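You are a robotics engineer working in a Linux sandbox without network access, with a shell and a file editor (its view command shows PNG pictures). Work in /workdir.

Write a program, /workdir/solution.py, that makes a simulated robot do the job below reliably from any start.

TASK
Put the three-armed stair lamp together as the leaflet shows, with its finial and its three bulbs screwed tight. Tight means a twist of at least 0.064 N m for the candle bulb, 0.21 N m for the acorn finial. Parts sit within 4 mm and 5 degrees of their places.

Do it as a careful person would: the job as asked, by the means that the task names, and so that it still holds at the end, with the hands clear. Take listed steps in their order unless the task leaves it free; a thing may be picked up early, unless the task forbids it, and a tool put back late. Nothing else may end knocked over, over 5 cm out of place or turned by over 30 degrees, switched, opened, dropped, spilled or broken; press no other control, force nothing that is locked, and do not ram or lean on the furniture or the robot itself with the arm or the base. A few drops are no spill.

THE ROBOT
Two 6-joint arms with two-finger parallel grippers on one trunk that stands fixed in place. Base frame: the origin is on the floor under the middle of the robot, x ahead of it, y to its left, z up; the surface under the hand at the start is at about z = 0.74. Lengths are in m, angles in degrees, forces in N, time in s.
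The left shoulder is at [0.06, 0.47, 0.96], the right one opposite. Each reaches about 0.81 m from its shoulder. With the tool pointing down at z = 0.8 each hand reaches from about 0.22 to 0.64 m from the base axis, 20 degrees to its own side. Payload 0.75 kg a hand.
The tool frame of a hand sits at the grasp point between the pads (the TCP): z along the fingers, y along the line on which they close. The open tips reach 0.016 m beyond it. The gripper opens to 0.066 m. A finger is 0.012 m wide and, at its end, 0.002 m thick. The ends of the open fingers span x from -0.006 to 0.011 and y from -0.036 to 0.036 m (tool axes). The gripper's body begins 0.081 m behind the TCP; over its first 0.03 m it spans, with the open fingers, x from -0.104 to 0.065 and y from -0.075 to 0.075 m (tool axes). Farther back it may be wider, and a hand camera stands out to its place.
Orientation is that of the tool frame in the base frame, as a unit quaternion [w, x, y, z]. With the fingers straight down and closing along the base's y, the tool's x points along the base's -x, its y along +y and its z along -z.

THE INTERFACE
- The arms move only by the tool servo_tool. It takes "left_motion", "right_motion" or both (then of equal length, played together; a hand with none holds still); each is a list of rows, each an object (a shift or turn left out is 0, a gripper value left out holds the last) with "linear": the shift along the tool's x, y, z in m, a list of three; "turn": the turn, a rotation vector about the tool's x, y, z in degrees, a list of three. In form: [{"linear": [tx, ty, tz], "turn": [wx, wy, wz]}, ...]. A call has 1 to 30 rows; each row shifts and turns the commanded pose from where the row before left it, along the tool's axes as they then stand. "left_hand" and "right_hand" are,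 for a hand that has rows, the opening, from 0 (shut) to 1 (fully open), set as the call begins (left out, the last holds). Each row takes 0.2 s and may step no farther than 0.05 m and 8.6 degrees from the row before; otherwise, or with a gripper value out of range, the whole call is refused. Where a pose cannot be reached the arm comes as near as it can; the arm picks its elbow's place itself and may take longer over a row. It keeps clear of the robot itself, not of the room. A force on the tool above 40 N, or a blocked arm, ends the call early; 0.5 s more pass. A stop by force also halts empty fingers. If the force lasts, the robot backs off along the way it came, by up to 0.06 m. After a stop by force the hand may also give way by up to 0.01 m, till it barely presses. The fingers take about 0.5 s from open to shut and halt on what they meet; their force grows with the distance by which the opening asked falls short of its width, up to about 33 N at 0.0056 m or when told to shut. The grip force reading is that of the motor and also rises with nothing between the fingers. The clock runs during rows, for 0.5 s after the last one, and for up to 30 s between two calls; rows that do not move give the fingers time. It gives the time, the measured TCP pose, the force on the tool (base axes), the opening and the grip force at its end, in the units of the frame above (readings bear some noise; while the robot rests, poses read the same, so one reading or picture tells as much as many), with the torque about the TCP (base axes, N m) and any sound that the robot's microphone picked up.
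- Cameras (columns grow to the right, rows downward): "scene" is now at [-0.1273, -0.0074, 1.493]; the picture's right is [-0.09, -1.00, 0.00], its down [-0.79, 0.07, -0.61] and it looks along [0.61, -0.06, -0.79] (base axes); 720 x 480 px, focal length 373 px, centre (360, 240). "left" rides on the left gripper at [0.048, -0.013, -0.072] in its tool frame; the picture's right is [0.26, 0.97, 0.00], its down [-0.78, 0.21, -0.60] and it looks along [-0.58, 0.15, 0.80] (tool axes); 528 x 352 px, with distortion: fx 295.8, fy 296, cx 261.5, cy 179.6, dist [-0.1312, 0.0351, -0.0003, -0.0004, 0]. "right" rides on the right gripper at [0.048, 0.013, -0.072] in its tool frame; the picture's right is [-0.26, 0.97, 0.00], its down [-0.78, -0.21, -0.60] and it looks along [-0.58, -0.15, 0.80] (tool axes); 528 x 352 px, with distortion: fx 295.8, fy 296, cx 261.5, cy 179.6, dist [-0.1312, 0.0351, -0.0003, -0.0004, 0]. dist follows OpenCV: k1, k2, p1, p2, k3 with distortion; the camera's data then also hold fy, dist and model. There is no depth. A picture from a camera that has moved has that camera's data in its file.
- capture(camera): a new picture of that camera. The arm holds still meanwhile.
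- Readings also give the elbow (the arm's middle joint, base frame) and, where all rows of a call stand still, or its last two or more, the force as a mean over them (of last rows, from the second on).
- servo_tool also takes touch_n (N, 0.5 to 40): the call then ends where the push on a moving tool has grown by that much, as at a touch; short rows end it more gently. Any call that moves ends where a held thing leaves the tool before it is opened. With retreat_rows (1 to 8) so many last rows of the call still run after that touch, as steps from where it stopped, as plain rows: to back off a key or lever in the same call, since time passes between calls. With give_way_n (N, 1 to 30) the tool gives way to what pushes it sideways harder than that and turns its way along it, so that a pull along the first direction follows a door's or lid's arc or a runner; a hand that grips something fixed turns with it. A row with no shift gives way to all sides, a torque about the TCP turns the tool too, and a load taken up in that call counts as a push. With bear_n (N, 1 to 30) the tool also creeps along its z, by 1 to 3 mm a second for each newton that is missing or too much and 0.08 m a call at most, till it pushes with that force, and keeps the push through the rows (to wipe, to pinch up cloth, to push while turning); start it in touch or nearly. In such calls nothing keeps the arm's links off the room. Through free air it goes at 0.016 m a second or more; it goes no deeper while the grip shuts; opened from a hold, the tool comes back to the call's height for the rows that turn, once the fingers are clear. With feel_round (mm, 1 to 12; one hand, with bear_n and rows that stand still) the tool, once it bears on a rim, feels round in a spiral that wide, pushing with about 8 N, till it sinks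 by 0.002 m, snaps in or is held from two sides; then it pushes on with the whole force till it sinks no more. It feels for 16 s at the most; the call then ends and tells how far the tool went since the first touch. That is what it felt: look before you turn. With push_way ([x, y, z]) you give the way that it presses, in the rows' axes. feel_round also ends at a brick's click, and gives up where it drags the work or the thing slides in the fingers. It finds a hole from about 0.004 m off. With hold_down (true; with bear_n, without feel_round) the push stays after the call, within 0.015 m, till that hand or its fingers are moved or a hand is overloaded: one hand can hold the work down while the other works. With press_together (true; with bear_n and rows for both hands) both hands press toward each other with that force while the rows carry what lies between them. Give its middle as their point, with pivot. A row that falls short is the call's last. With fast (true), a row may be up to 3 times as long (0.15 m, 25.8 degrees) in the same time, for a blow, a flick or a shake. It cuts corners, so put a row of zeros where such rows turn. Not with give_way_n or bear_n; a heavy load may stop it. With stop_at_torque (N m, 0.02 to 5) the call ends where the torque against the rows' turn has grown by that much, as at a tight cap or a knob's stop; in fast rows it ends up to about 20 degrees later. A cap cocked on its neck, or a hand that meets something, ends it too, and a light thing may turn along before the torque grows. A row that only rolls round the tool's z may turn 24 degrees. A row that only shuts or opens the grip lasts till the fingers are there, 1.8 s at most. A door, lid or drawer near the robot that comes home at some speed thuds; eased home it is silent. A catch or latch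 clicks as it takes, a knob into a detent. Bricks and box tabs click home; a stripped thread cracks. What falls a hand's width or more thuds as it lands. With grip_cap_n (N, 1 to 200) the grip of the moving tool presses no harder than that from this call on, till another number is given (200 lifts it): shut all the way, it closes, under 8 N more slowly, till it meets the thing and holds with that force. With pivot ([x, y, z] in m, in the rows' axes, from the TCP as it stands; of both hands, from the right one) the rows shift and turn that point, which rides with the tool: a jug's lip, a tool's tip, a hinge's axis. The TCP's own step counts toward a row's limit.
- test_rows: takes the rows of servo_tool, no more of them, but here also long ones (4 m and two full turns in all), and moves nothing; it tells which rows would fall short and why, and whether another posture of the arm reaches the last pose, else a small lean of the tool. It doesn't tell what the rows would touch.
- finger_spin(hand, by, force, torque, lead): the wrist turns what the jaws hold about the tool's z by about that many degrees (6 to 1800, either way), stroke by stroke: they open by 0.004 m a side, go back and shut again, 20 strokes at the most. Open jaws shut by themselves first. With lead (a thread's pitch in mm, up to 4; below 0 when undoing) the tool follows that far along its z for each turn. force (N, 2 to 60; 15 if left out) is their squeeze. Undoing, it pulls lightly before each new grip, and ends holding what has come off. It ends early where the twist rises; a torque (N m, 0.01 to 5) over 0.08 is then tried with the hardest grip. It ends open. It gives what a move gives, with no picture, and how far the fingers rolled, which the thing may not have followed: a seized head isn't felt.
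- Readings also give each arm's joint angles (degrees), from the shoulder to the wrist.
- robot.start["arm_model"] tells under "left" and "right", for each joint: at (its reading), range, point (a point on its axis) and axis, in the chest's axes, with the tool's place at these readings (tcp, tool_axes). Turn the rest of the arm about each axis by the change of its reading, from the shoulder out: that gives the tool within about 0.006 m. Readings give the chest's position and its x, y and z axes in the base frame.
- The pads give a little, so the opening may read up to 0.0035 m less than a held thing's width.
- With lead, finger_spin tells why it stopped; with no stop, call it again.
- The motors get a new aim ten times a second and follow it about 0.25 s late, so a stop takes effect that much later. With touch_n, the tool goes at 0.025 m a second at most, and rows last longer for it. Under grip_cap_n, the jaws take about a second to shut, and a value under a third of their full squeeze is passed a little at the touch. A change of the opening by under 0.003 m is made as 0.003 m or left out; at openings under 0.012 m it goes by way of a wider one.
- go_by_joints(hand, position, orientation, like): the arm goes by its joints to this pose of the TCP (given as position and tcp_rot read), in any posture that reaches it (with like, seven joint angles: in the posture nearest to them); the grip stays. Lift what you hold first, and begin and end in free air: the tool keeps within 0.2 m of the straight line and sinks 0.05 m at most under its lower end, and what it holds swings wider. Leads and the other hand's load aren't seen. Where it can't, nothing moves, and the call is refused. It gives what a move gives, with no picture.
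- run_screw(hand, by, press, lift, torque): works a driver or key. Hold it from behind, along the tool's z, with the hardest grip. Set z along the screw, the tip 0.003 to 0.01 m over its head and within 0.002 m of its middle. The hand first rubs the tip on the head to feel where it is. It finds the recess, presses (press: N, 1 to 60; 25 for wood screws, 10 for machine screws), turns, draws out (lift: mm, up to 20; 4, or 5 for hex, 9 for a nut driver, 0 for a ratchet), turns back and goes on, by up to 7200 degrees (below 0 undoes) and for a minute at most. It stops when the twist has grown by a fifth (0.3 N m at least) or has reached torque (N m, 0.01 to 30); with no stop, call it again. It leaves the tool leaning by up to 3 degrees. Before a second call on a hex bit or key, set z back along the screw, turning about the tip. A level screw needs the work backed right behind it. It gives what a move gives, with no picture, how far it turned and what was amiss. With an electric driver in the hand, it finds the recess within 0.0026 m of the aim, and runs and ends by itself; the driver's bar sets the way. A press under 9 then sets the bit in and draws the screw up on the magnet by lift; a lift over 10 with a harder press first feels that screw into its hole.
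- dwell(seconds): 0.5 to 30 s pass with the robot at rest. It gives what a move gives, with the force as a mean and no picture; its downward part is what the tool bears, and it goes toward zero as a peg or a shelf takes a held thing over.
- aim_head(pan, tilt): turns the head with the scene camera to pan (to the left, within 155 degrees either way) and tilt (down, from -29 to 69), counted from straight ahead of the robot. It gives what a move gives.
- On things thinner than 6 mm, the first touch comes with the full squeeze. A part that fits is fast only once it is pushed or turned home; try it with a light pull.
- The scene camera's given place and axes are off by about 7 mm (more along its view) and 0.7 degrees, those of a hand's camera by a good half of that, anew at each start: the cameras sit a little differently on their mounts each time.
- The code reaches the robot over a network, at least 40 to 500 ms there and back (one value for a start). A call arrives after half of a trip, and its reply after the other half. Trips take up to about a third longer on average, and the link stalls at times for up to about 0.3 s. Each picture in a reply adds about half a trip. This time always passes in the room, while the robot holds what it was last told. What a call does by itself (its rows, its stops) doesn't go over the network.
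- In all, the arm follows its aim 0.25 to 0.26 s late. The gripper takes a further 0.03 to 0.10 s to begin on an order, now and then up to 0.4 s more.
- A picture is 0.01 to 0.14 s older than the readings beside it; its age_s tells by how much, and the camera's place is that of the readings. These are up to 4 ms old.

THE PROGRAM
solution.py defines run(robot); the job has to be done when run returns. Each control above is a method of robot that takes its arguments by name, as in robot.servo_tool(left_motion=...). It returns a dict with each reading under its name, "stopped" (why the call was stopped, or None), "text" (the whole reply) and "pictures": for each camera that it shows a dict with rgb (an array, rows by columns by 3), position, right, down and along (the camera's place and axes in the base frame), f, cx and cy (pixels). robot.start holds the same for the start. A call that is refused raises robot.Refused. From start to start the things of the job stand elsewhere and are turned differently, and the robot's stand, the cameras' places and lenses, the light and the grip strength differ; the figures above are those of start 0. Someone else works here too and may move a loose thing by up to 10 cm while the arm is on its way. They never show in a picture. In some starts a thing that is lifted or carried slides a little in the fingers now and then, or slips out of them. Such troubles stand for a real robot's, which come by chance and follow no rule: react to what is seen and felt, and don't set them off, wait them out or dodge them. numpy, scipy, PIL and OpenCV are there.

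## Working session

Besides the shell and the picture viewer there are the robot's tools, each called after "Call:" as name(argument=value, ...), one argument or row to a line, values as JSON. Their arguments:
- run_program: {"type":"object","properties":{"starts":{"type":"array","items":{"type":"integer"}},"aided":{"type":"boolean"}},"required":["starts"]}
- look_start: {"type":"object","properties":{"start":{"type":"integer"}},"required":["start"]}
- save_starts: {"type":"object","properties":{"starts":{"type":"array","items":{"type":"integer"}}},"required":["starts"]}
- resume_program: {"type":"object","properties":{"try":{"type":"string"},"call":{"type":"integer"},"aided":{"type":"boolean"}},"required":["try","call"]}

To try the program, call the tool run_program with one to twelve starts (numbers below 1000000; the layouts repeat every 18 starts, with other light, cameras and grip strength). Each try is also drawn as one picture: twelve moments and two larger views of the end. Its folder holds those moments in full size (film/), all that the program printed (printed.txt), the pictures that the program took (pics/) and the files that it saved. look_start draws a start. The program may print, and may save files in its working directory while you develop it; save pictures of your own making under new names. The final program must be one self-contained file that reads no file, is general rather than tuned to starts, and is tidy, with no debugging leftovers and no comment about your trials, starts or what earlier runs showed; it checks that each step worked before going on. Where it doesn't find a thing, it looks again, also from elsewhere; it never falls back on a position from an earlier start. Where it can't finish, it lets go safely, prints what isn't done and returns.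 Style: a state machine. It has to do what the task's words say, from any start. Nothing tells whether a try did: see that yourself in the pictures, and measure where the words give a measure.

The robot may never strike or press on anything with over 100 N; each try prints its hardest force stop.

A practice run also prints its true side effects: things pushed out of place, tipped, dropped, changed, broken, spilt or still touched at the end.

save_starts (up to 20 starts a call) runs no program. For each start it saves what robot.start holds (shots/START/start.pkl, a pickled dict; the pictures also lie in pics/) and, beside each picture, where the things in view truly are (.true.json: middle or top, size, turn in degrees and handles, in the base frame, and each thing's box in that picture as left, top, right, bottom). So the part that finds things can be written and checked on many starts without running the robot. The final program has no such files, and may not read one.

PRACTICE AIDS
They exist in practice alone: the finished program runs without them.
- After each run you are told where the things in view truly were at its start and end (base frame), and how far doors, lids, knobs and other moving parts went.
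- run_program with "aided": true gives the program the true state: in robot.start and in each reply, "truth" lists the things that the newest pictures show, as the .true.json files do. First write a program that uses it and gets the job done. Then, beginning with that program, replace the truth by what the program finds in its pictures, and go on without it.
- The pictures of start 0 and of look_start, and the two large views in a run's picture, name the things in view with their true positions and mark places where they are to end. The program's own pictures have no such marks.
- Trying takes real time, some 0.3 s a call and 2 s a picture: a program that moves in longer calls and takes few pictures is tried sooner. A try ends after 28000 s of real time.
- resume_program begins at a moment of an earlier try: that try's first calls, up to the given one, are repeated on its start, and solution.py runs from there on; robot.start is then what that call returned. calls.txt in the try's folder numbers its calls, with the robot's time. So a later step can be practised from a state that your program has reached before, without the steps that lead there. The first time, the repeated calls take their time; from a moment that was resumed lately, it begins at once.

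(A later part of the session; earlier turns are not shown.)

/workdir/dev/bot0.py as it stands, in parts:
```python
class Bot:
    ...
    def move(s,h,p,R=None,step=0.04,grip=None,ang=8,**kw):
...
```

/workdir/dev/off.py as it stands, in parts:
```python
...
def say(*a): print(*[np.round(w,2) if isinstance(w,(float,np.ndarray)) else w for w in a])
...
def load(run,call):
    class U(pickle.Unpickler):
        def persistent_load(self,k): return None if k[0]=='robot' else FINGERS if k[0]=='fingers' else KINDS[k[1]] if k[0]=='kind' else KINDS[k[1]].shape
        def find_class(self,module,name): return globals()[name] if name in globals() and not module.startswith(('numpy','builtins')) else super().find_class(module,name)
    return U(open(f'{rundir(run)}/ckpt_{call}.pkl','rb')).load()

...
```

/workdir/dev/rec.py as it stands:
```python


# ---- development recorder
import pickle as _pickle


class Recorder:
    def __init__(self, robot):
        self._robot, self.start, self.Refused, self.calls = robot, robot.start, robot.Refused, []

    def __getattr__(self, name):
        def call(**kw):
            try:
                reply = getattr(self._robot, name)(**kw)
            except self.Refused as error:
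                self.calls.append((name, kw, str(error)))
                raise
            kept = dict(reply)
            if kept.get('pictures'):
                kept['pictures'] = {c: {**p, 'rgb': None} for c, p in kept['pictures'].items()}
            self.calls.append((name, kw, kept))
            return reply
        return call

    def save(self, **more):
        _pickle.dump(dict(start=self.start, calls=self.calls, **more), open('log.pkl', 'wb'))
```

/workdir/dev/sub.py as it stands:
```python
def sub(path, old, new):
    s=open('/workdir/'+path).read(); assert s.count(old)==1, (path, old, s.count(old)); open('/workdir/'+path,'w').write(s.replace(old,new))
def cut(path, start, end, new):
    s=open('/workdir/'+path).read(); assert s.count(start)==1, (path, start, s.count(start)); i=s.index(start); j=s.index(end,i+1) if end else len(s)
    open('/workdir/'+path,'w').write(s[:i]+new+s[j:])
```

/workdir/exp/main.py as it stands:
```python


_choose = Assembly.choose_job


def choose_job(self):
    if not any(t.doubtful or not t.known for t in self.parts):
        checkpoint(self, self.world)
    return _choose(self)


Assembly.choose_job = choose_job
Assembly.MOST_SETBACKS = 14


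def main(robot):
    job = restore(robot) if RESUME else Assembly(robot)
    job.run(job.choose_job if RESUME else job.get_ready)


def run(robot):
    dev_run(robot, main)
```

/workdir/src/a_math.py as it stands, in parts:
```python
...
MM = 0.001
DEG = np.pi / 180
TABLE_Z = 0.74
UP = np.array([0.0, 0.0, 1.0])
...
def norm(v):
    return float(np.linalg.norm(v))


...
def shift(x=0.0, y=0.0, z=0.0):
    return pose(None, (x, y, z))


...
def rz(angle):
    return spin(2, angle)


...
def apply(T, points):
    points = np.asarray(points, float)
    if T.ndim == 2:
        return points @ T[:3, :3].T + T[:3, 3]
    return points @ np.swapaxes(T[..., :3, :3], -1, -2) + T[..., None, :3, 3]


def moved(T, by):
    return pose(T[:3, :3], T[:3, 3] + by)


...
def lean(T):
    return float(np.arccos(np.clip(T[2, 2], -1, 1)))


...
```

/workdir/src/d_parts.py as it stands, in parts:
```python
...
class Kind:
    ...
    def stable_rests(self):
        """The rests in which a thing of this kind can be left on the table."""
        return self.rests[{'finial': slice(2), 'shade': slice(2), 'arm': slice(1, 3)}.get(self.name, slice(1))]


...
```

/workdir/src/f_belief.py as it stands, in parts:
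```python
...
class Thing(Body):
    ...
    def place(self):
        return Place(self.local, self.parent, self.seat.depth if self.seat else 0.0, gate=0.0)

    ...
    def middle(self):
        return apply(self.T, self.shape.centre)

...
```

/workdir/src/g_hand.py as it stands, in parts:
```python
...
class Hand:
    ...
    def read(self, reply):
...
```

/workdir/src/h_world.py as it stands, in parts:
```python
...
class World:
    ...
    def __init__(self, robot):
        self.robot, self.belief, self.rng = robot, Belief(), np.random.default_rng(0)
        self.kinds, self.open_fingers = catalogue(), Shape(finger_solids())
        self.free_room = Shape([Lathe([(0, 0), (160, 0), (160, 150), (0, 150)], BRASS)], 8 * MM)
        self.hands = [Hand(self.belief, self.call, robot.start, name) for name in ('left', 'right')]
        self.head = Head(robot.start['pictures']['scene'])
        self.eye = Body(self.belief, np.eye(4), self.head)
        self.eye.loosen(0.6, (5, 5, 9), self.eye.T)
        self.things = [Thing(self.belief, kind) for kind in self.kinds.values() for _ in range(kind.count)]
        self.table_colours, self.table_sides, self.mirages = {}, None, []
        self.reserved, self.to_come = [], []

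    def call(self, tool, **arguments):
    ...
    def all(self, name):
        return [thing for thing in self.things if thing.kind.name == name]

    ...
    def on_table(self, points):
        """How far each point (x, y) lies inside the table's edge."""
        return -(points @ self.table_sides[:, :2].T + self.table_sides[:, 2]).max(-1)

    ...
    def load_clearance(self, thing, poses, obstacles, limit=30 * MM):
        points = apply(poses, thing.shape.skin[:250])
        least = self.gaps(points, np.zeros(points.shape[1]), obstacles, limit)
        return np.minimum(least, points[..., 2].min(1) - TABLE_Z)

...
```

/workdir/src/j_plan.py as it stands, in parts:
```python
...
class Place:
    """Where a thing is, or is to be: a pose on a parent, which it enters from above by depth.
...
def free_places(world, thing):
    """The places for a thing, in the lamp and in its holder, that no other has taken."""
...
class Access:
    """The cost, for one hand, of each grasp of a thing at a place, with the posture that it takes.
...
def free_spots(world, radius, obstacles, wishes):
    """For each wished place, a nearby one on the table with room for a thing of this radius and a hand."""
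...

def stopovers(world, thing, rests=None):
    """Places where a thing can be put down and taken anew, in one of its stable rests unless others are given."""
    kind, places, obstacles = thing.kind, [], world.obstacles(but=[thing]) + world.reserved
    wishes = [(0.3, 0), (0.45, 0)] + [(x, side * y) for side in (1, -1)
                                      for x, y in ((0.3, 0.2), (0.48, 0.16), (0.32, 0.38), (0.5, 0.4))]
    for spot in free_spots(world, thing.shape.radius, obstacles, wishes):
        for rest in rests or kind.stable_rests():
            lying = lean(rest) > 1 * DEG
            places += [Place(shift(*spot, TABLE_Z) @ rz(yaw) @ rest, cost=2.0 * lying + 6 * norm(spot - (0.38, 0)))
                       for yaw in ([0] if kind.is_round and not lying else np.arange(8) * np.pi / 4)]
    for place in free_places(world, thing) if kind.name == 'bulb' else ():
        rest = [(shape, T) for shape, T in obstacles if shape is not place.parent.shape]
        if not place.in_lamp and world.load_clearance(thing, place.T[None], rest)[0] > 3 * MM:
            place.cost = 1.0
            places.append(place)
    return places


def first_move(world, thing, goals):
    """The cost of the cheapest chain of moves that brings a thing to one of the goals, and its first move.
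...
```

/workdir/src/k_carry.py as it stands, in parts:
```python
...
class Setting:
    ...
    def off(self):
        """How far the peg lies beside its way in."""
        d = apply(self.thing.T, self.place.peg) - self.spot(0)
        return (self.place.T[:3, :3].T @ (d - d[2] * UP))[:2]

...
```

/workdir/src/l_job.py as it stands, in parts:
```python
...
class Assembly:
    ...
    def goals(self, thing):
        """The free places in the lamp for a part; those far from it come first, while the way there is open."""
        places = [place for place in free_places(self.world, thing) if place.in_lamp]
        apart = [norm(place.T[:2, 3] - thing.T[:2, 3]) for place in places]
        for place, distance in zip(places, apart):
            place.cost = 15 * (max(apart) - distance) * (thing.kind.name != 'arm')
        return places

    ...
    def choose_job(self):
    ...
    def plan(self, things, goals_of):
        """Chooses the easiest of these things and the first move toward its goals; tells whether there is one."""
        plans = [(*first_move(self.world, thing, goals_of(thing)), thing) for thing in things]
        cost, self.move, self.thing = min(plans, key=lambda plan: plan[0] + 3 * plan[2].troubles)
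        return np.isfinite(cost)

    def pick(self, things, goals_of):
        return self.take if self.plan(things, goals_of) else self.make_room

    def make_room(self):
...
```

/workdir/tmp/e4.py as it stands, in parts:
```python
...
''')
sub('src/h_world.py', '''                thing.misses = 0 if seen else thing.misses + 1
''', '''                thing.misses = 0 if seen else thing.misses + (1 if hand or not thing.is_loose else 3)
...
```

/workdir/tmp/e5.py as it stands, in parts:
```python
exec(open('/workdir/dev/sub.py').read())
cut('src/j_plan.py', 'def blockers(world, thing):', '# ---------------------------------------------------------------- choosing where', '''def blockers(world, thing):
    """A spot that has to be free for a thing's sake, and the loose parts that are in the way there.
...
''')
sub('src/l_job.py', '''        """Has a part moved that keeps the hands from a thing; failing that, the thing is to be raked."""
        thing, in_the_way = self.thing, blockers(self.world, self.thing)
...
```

```bash
cd /workdir && cat > tmp/e6.py <<'E'
exec(open('/workdir/dev/sub.py').read())
cut('src/j_plan.py', 'def stopovers(world, thing, rests=None):', '    for place in free_places(world, thing) if kind.name', '''def stopovers(world, thing, rests=None):
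    """Places where a thing can be put down and taken anew, in one of its stable rests unless others are given.

    Between the hands, where it may have to pass from one to the other, narrow places count too, at a higher cost.
    """
    kind, places, obstacles = thing.kind, [], world.obstacles(but=[thing]) + world.reserved
    wishes = [(0.3, 0), (0.45, 0)] + [(x, side * y) for side in (1, -1)
                                      for x, y in ((0.3, 0.2), (0.48, 0.16), (0.32, 0.38), (0.5, 0.4))]
    ample = free_spots(world, thing.shape.radius, obstacles, wishes)
    narrow = free_spots(world, 0.6 * thing.shape.radius, obstacles, [(0.3, -0.08), (0.3, 0.08), (0.49, 0)])
    narrow = [spot for spot in narrow if all(norm(spot - other) > 30 * MM for other in ample)]
    for spot, price in [(spot, 0) for spot in ample] + [(spot, 4) for spot in narrow]:
        for rest in rests or kind.stable_rests():
            lying = lean(rest) > 1 * DEG
            for yaw in [0] if kind.is_round and not lying else np.arange(8) * np.pi / 4:
                T = shift(*spot, TABLE_Z) @ rz(yaw) @ rest
                if not price or world.load_clearance(thing, moved(T, 10 * MM * UP)[None], obstacles)[0] > 9 * MM:
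                    places.append(Place(T, cost=price + 2.0 * lying + 6 * norm(spot - (0.38, 0))))
''')
E
python3 tmp/e6.py; cat > tmp/t7.py <<'E'
exec(open('/workdir/dev/off.py').read())
job=load('037_start138',859); w=job.world
t=w.things[6]; obs=w.obstacles(but=[t]); print(w.on_table(np.array([0.3,-0.08])))
for name,pl in [('stop',s) for s in stopovers(w,t,t.kind.rests[:1])]:
    say(name,pl.T[:2,3]/MM,pl.cost,[round(float(Access(w,h,t,pl,obs).cost.min()),1) for h in w.hands])
t0=time.time(); job.fasten if 0 else None
c,m=first_move(w,t,job.goals(t)); say(c,m.hand.name,m.target.place.T[:3,3],time.time()-t0)
E
python3 tmp/t7.py; python3 dev/brief.py 037_start133 | cut -c1-190 | head -24
```

```text
0.06180773971725628
stop [465. 160.] 1.09 [0.1, inf]
stop [480. -80.] 0.77 [inf, 0.1]
stop [315. 580.] 3.5 [0.1, inf]
stop [600. 430.] 2.9 [0.1, inf]
stop [ 315. -380.] 2.31 [inf, 0.0]
stop [ 510. -230.] 1.59 [inf, 0.1]
stop [ 495. -395.] 2.47 [inf, 0.1]
stop [300. -80.] 4.68 [0.2, 0.0]
12.68 right [ 0.3  -0.08  0.74] 2.76

== 037_start133 1106
56 site [420. 210.] cost 27.12 False ['arm', 'cover']
56 cover 10 l p0 y315 c0.0 ->None(375,505) c0.0 relT  lean 0/0
85 site [420. 210.] cost 21.63 False ['arm']
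85 shade 4 r p-30 y195 c0.52 ->None(375,-305) c0.29 relT  lean 0/0
115 site [420. 210.] cost 21.65 False ['arm']
128 site [420. 210.] cost 21.67 False ['arm']
140 site [420. 210.] cost 21.67 False ['arm'] !!140 there is no way to move the arm
143 site [420. 210.] cost 21.67 False ['arm'] !!143 there is no way to move the arm
146 site [420. 210.] cost 21.67 False ['arm']
157 site [420. 210.] cost 21.67 False ['arm']
167 site [420. 210.] cost 21.67 False ['arm'] !!167 there is no way to move the arm
170 site [420. 210.] cost 21.67 False ['arm']
181 site [420. 210.] cost 21.67 False ['arm']
191 site [420. 210.] cost 21.67 False ['arm'] !!191 there is no way to move the arm
194 site [420. 210.] cost 21.68 False ['arm'] !!194 there is no way to move the arm
197 site [420. 210.] cost 21.68 False ['arm']
209 site [420. 210.] cost 21.67 False ['arm']
221 site [420. 210.] cost 21.68 False ['arm']
231 site [420. 210.] cost 21.68 False ['arm']
242 site [420. 210.] cost 21.68 False ['arm']
254 site [420. 210.] cost 21.68 False ['arm'] !!254 there is no way to move the arm
258 site [420. 210.] cost 21.67 False ['arm']
```

```bash
cd /workdir && python3 dev/lg.py 037_start133 112 330 | grep -E "rake|find|take|TROUBLE|put" | cut -c1-130 | head -40; cat > tmp/t7.py <<'E'
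exec(open('/workdir/dev/off.py').read())
for ck in (85,115):
    job=load('037_start133',ck); w=job.world
    st=job.choose_job(); t=job.thing
    print(ck,st.__name__,t.kind.name,t.middle/MM,t.seat)
    for u in w.things: print(u.kind.name,np.round(u.middle[:2]/MM),end='; ')
    obs=w.obstacles(but=[t]); print()
    say('here',[round(float(Access(w,h,t,t.place,obs).cost.min()),1) for h in w.hands])
    P=stopovers(w,t); seen={}
    for pl in P:
        k=tuple(np.round(apply(pl.T,t.shape.centre)[:2]/MM)); c=[float(Access(w,h,t,pl,obs+w.to_come).cost.min()) for h in w.hands]
        seen[k]=np.minimum(seen.get(k,np.inf),c)
    for k,c in seen.items(): say(np.array(k),c)
E
python3 tmp/t7.py
```

```text
115 STATE rake
115 rake arm left 66.0 [-35.   0.   0.] [ 23.56  26.61 103.6   -3.13  48.71  22.96]
128 find arm 9 0.82 False [380.72 311.68 759.59]
128 STATE rake
128 rake arm left 66.0 [ 0. 35.  0.] [ 23.48  21.38 112.95  -3.12  44.59 -67.19]
140 find arm 9 0.82 False [383.36 344.4  757.6 ]
140 STATE rake
140 TROUBLE there is no way to move the arm
143 find arm 9 0.84 False [383.32 344.43 757.54]
143 STATE rake
143 TROUBLE there is no way to move the arm
146 find arm 9 0.76 False [382.67 344.75 758.48]
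146 STATE rake
146 rake arm left 16.0 [23.5 40.7  0. ] [ 28.22  15.67 122.92  -3.21  40.34  84.03]
157 find arm 9 0.79 False [401.85 378.66 758.77]
157 STATE rake
157 rake arm left 66.0 [  0. -35.   0.] [ 11.52  26.41 104.4    0.38  55.03  20.01]
167 find arm 9 0.8 False [400.52 350.7  757.79]
167 STATE rake
167 TROUBLE there is no way to move the arm
170 find arm 9 0.75 False [399.76 351.05 759.11]
170 STATE rake
170 rake arm left 66.0 [-17.5  -30.31   0.  ] [ 21.97  21.29 113.69 -13.62  42.94 -94.9 ]
181 find arm 9 0.68 False [373.33 322.11 758.2 ]
181 STATE rake
181 rake arm left 66.0 [ 0. 35.  0.] [ 21.74  19.86 115.71  -3.17  43.4  111.26]
191 find arm 9 0.82 False [376.29 343.11 758.01]
191 STATE rake
191 TROUBLE there is no way to move the arm
194 find arm 9 0.81 False [376.68 343.   757.18]
194 STATE rake
194 TROUBLE there is no way to move the arm
197 find arm 9 0.8 False [375.75 342.52 759.55]
197 STATE rake
197 rake arm left 16.0 [23.5 40.7  0. ] [ 29.15  14.95 124.07  -3.17  39.9   84.85]
209 find arm 9 0.63 False [395.98 373.83 760.69]
209 STATE rake
209 rake arm left 66.0 [-17.5  -30.31   0.  ] [ 28.61  23.45 114.63 -33.53  47.62 -62.78]
221 find arm 9 0.67 False [376.69 346.48 759.68]
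221 STATE rake
site [420. 210.] cost 21.63 False ['arm']
85 make_room arm [414.9  294.26 771.03] None
leaflet [741. 199.]; arm holder [541. 391.]; bulb holder [ 488. -156.]; foot [516. 149.]; shade [571. -57.]; shade [ 553. -314.]; shade [ 402. -159.]; arm [477. 566.]; arm [634. 532.]; arm [415. 294.]; cover [377. 505.]; bulb [431.  12.]; bulb [409. -75.]; bulb [355.  19.]; column [404. 417.]; finial [493.  15.]; 
here [0.0, inf]
[ 390. -335.] [ inf 0.01]
[ 675. -185.] [ inf 0.23]
[ 390. -380.] [ inf 0.01]
[ 360. -290.] [ inf 0.01]
[ 600. -185.] [ inf 0.04]
site [420. 210.] cost 21.65 False ['arm']
115 make_room arm [415.02 294.34 771.1 ] None
leaflet [741. 199.]; arm holder [541. 391.]; bulb holder [ 487. -156.]; foot [516. 149.]; shade [ 377. -304.]; shade [ 552. -314.]; shade [ 401. -159.]; arm [478. 566.]; arm [634. 532.]; arm [415. 294.]; cover [378. 506.]; bulb [431.  12.]; bulb [409. -75.]; bulb [354.  19.]; column [404. 417.]; finial [493.  14.]; 
here [0.0, inf]
[ 615. -140.] [ inf 0.08]
[ 675. -380.] [ inf 0.04]
[600. -95.] [ inf 0.13]
```

```bash
cd /workdir && cat > tmp/e6.py <<'E'
exec(open('/workdir/dev/sub.py').read())
sub('src/j_plan.py', '''    Between the hands, where it may have to pass from one to the other, narrow places count too, at a higher cost.
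''', '''    On a cramped table, narrow places count too, at a higher cost.
''')
sub('src/j_plan.py', '''    narrow = free_spots(world, 0.6 * thing.shape.radius, obstacles, [(0.3, -0.08), (0.3, 0.08), (0.49, 0)])
''', '''    narrow = free_spots(world, 0.6 * thing.shape.radius, obstacles, wishes + [(0.3, -0.1), (0.3, 0.1), (0.51, 0)])
''')
sub('src/j_plan.py', '''    narrow = [spot for spot in narrow if all(norm(spot - other) > 30 * MM for other in ample)]
''', '''    narrow = [spot for spot in narrow if world.cramped and all(norm(spot - other) > 30 * MM for other in ample)]
''')
sub('src/h_world.py', "        self.reserved, self.to_come = [], []\n", "        self.reserved, self.to_come, self.cramped = [], [], False\n")
sub('src/l_job.py', '''        return self.take if self.plan(things, goals_of) else self.make_room
''', '''        for self.world.cramped in (False, True):
            if self.plan(things, goals_of):
                return self.take
        return self.make_room
''')
E
python3 tmp/e6.py; cat > tmp/t7.py <<'E'
exec(open('/workdir/dev/off.py').read())
for run,ck in (('037_start138',859),('037_start133',85),('037_start133',115)):
    job=load(run,ck); w=job.world; t0=time.time()
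    for _ in range(3):
        st=job.choose_job()
        if st!=job.fasten: break
        st()
    t=job.thing
    print(ck,st.__name__,t.kind.name,t.middle/MM,w.cramped,job.move and (job.move.hand.name,job.move.target.place.T[:3,3]/MM),time.time()-t0)
E
python3 tmp/t7.py; python3 dev/lg.py 037_start141 513 645 | cut -c1-150 | head -64
```

```text
859 take shade [ 632.96 -348.43  780.43] True ('right', array([300., -80., 740.])) 6.604914426803589
site [420. 210.] cost 21.63 False ['arm']
85 take arm [414.9  294.26 771.03] True ('left', array([603.29, 636.92, 779.2 ])) 12.788865327835083
site [420. 210.] cost 21.65 False ['arm']
115 take arm [415.02 294.34 771.1 ] True ('left', array([603.29, 636.92, 779.2 ])) 7.524288654327393
513 STATE choose_job
513 STATE take
513 take finial 15 right pitch -75.0 yaw 180.0 cost 1.27 [ 63.12  52.13  65.98  -8.52  76.29 156.84]
517 revise finial 0.98 0.98 1.0
522 settled [ 0.34 -0.79  0.08 -0.1   0.61  0.05]
523 grip 27.6 28.6
525 in hand [-0.63 -0.39 -0.28  0.31 -0.25 -0.41] sag [-0.08  1.43  0.65  0.12 -0.45 -0.22]
525 STATE set_down
525 put finial on foot [318.84 102.61 915.39] cost 3.0 [48.07 46.86 69.56 83.13 64.8  69.55]
530   seen [ 2.25  0.76 33.59] virtual [ 1.96 -0.06 32.21] tilt [-0.41  0.86 -0.19] F [ 0.62  5.73 -2.9 ] e 1.0
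532   seen [-0.04  1.26 25.37] virtual [-0.07  0.56 24.46] tilt [-0.05  0.25 -0.19] F [-0.18 -0.83 -0.2 ] e 0.4
538   hover [-0.36  0.39 14.95] virtual [-0.35  0.4  14.95] tilt [ 1.14  0.27 -0.25] F [ 0.94  5.22 -2.1 ] e 1.0
539   pressed [-0.49  0.98 15.02] virtual [-0.01  0.    8.71] tilt [-0.32 -0.52  0.05] F [ 0.07 -0.67  3.1 ] e 1.1
540   seen [-0.34  2.1  15.47] virtual [-0.16  0.15  8.46] tilt [-0.55 -1.61 -0.09] F [ 0.07 -0.67  3.1 ] e 1.1
541   borne [ 1.45 -1.25 10.22] virtual [ 0.19 -0.92  9.77] tilt [-0.08  0.48 -0.05] F [ 1.8  -3.01 -0.9 ] e 1.2
542   seen [ 1.4  -0.41 11.02] virtual [ 0.29 -0.69  9.38] tilt [-0.24 -0.15 -0.13] F [ 1.8  -3.01 -0.9 ] e 1.2
545   seen [ 0.32 -0.4  24.46] virtual [ 0.27 -1.55 23.15] tilt [-0.53 -0.73  0.06] F [-0.03  1.16 -3.4 ] e 1.2
546   seen [ 0.31 -0.22 24.61] virtual [ 0.17 -1.48 23.  ] tilt [-0.67 -0.74  0.09] F [-0.03  1.16 -3.4 ] e 1.2
550   hover [ 1.07 -0.89 14.31] virtual [ 1.08 -0.88 14.31] tilt [-0.77 -0.15 -0.37] F [-0.24  0.56  0.3 ] e 0.2
551   pressed [ 1.25 -0.92  9.83] virtual [ 0.73 -0.46  8.71] tilt [-0.67 -0.25 -0.37] F [ 1.81 -5.25  2.1 ] e 0.7
552   seen [ 1.19 -0.07 10.57] virtual [ 0.79 -0.45  8.73] tilt [-0.64 -0.36 -0.53] F [ 1.81 -5.25  2.1 ] e 0.7
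553   borne [ 1.15 -0.93  9.77] virtual [ 0.19 -0.96  4.93] tilt [0.21 0.02 0.45] F [  2.97 -10.79   3.11] e 1.1
554   seen [ 1.12 -0.08 10.52] virtual [-0.05 -0.88  4.89] tilt [-0.07 -0.63  0.36] F [  2.98 -10.79   3.11] e 1.1
557   seen [ 0.61  1.08 26.91] virtual [ 1.01 -0.08 24.44] tilt [-0.31 -0.83  0.65] F [-0.39 -0.13 -2.9 ] e 1.1
559   seen [-0.38 -1.16 24.18] virtual [-0.37 -2.15 23.43] tilt [0.32 0.16 0.02] F [-0.03  4.13 -3.7 ] e 1.3
563   hover [ 0.66 -1.13 14.01] virtual [ 0.66 -1.12 14.01] tilt [-1.37 -0.44  0.06] F [0.17 0.11 0.4 ] e 0.1
564   pressed [ 0.75 -0.61 13.29] virtual [ 0.33 -1.37  8.7 ] tilt [-1.45 -0.87 -0.1 ] F [ 0.93 -2.01  3.4 ] e 1.1
565   seen [ 0.72  0.41 14.14] virtual [ 0.18 -1.41  8.52] tilt [-1.7  -0.97 -0.2 ] F [ 0.93 -2.01  3.4 ] e 1.1
566   borne [ 1.19 -1.4   9.65] virtual [ 0.23 -0.93  8.47] tilt [0.26 0.44 0.09] F [ 1.3  -4.63  0.7 ] e 0.8
567   seen [ 1.23 -0.11 10.62] virtual [ 0.4  -0.64  8.39] tilt [-0.2  -0.17 -0.07] F [ 1.3  -4.63  0.7 ] e 0.8
570   seen [ 0.04 -0.77 26.66] virtual [ 0.05 -1.42 25.61] tilt [-0.46 -0.29  0.16] F [-0.36 -1.3  -2.  ] e 1.1
571   seen [ 0.09 -0.6  26.85] virtual [ 0.03 -1.37 25.59] tilt [-0.68 -0.24  0.15] F [-0.36 -1.3  -2.  ] e 1.1
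575   hover [-0.62 -0.09 14.04] virtual [-0.61 -0.08 14.04] tilt [-1.78 -1.24  0.07] F [1.23 4.94 0.09] e 1.1
576   pressed [-0.7   1.19 14.18] virtual [-0.61  0.18  8.78] tilt [-2.07 -1.5   0.05] F [-0.77 -5.48  0.71] e 0.9
577   seen [-0.75  2.1  15.15] virtual [-0.58  0.3   8.68] tilt [-2.18 -1.89 -0.11] F [-0.76 -5.48  0.71] e 0.9
578   borne [ 0.61 -0.31 13.64] virtual [ 0.24 -0.93  9.45] tilt [ 0.32  0.47 -0.14] F [-0.91 -2.84 -0.1 ] e 0.8
579   seen [ 0.98  0.59 14.56] virtual [ 0.23 -0.91  9.59] tilt [ 0.21  1.01 -0.22] F [-0.91 -2.84 -0.1 ] e 0.8
582   seen [ 1.44  0.87 32.81] virtual [ 1.45 -0.26 31.63] tilt [ 0.4   1.73 -0.27] F [ 0.16 -0.26 -3.4 ] e 1.3
582 TROUBLE the finial does not find its way in
582 STATE recover
583 STATE put_aside
583 STATE set_down
583 put finial on foot [318.54 102.76 915.39] cost 3.56 [ 55.85  32.11  93.16 106.33  31.83  62.1 ]
585   seen [ 2.42  0.84 34.74] virtual [ 2.41 -0.07 33.86] tilt [-0.13  0.3  -0.43] F [ 0.06  4.91 -2.6 ] e 1.0
587   seen [ 1.88  1.13 24.04] virtual [ 1.51 -0.09 22.86] tilt [-0.41 -0.01 -0.36] F [-0.29  1.    1.1 ] e 0.4
591   hover [-0.03  0.34 13.6 ] virtual [-0.02  0.35 13.6 ] tilt [0.98 1.77 0.11] F [ 0.38  1.07 -3.  ] e 1.1
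592   pressed [-0.74  1.38 13.93] virtual [0.01 0.08 8.75] tilt [-0.32 -0.46  0.17] F [ 0.75 -0.23  1.  ] e 0.5
593   seen [-0.07  2.54 14.79] virtual [-0.03  0.27  8.75] tilt [-0.35 -0.72  0.03] F [ 0.75 -0.23  1.  ] e 0.5
594   borne [ 0.2  -1.88  9.84] virtual [ 0.26 -1.12  9.02] tilt [ 0.1   0.76 -0.06] F [ 1.08  1.64 -2.9 ] e 1.0
595   seen [ 0.7  -0.75 10.9 ] virtual [ 0.34 -0.92  8.91] tilt [-0.06 -0.15 -0.24] F [ 1.08  1.64 -2.9 ] e 1.0
598   seen [-1.68 -1.74 24.78] virtual [-2.19 -2.85 23.89] tilt [-0.1   0.11 -0.44] F [ 0.58 -0.35 -3.1 ] e 1.1
599   seen [-1.7  -1.63 25.13] virtual [-2.15 -2.87 23.92] tilt [-0.1   0.2  -0.44] F [ 0.58 -0.35 -3.1 ] e 1.1
605   hover [ 0.16 -0.54 13.34] virtual [ 0.16 -0.53 13.34] tilt [-0.05 -0.42 -0.86] F [ 0.34  0.21 -3.1 ] e 1.1
606   pressed [-0.58  1.52 13.98] virtual [0.1  0.04 8.79] tilt [-1.02 -2.1  -0.4 ] F [ 0.24 -3.89  1.5 ] e 0.5
607   seen [ 0.21  2.35 15.03] virtual [0.4  0.09 8.76] tilt [-1.3  -1.67 -0.5 ] F [ 0.24 -3.89  1.5 ] e 0.5
608   borne [ 0.39 -1.6   9.88] virtual [ 0.27 -1.11  9.24] tilt [-0.19  0.81  0.38] F [-0.04  5.79 -3.61] e 1.1
609   seen [ 1.09 -0.37 10.48] virtual [ 0.38 -1.07  9.04] tilt [-0.61 -0.1   0.23] F [-0.04  5.79 -3.61] e 1.1
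612   seen [ 0.89 -1.71 24.93] virtual [ 0.27 -2.86 23.71] tilt [-0.8   0.06  0.91] F [-0.  -0.  -3.9] e 1.4
614   seen [ 0.55  1.11 27.89] virtual [ 0.14 -0.11 27.12] tilt [-0.23 -0.34 -0.15] F [ 0.31 -2.89 -1.8 ] e 0.7
620   hover [ 0.16 -1.12 12.79] virtual [ 0.16 -1.1  12.79] tilt [-0.13 -0.44 -0.28] F [-0.5   3.36 -1.8 ] e 0.6
621   pressed [ 0.5  -0.64  9.58] virtual [-0.   -1.07  8.7 ] tilt [-1.02 -1.41 -0.31] F [ 3.66 -7.16  3.91] e 1.7
622   seen [ 1.05  0.07 10.41] virtual [ 0.34 -1.65  8.55] tilt [-1.19 -0.65 -0.36] F [ 3.66 -7.16  3.91] e 1.7
623   borne [ 0.62 -1.5   9.37] virtual [ 0.25 -1.13  4.68] tilt [-0.52  0.07 -0.08] F [0.76 2.51 1.  ] e 0.8
624   seen [ 1.08 -0.46 10.48] virtual [ 0.31 -1.19  4.64] tilt [-0.53  0.1  -0.2 ] F [0.76 2.51 1.  ] e 0.8
```

```bash
cd /workdir; ls; wc -l src/*; cat build.sh
```

```text
build.sh
dev
exp
pics
runs
shots
solution.py
src
src_bak_ctx13
src_bak_ctx14
src_bak_ctx15
src_bak_ctx16
start0
tmp
   170 src/a_math.py
    64 src/b_arm.py
   237 src/c_solid.py
   179 src/d_parts.py
   305 src/e_view.py
   171 src/f_belief.py
   280 src/g_hand.py
   348 src/h_world.py
   148 src/i_find.py
   342 src/j_plan.py
   573 src/k_carry.py
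   311 src/l_job.py
  3128 total
#!/bin/bash
# build.sh [main.py]: development build; without argument the final program (dev-only lines dropped)
cd /workdir
if [ -n "$1" ]; then cat src/*.py dev/rec.py dev/aid.py "$@" > solution.py; else cat src/*.py | grep -vE '^\s*(say|note_fit|self\.say)\(' > solution.py; fi
python3 -m py_compile solution.py && rm -rf __pycache__
```

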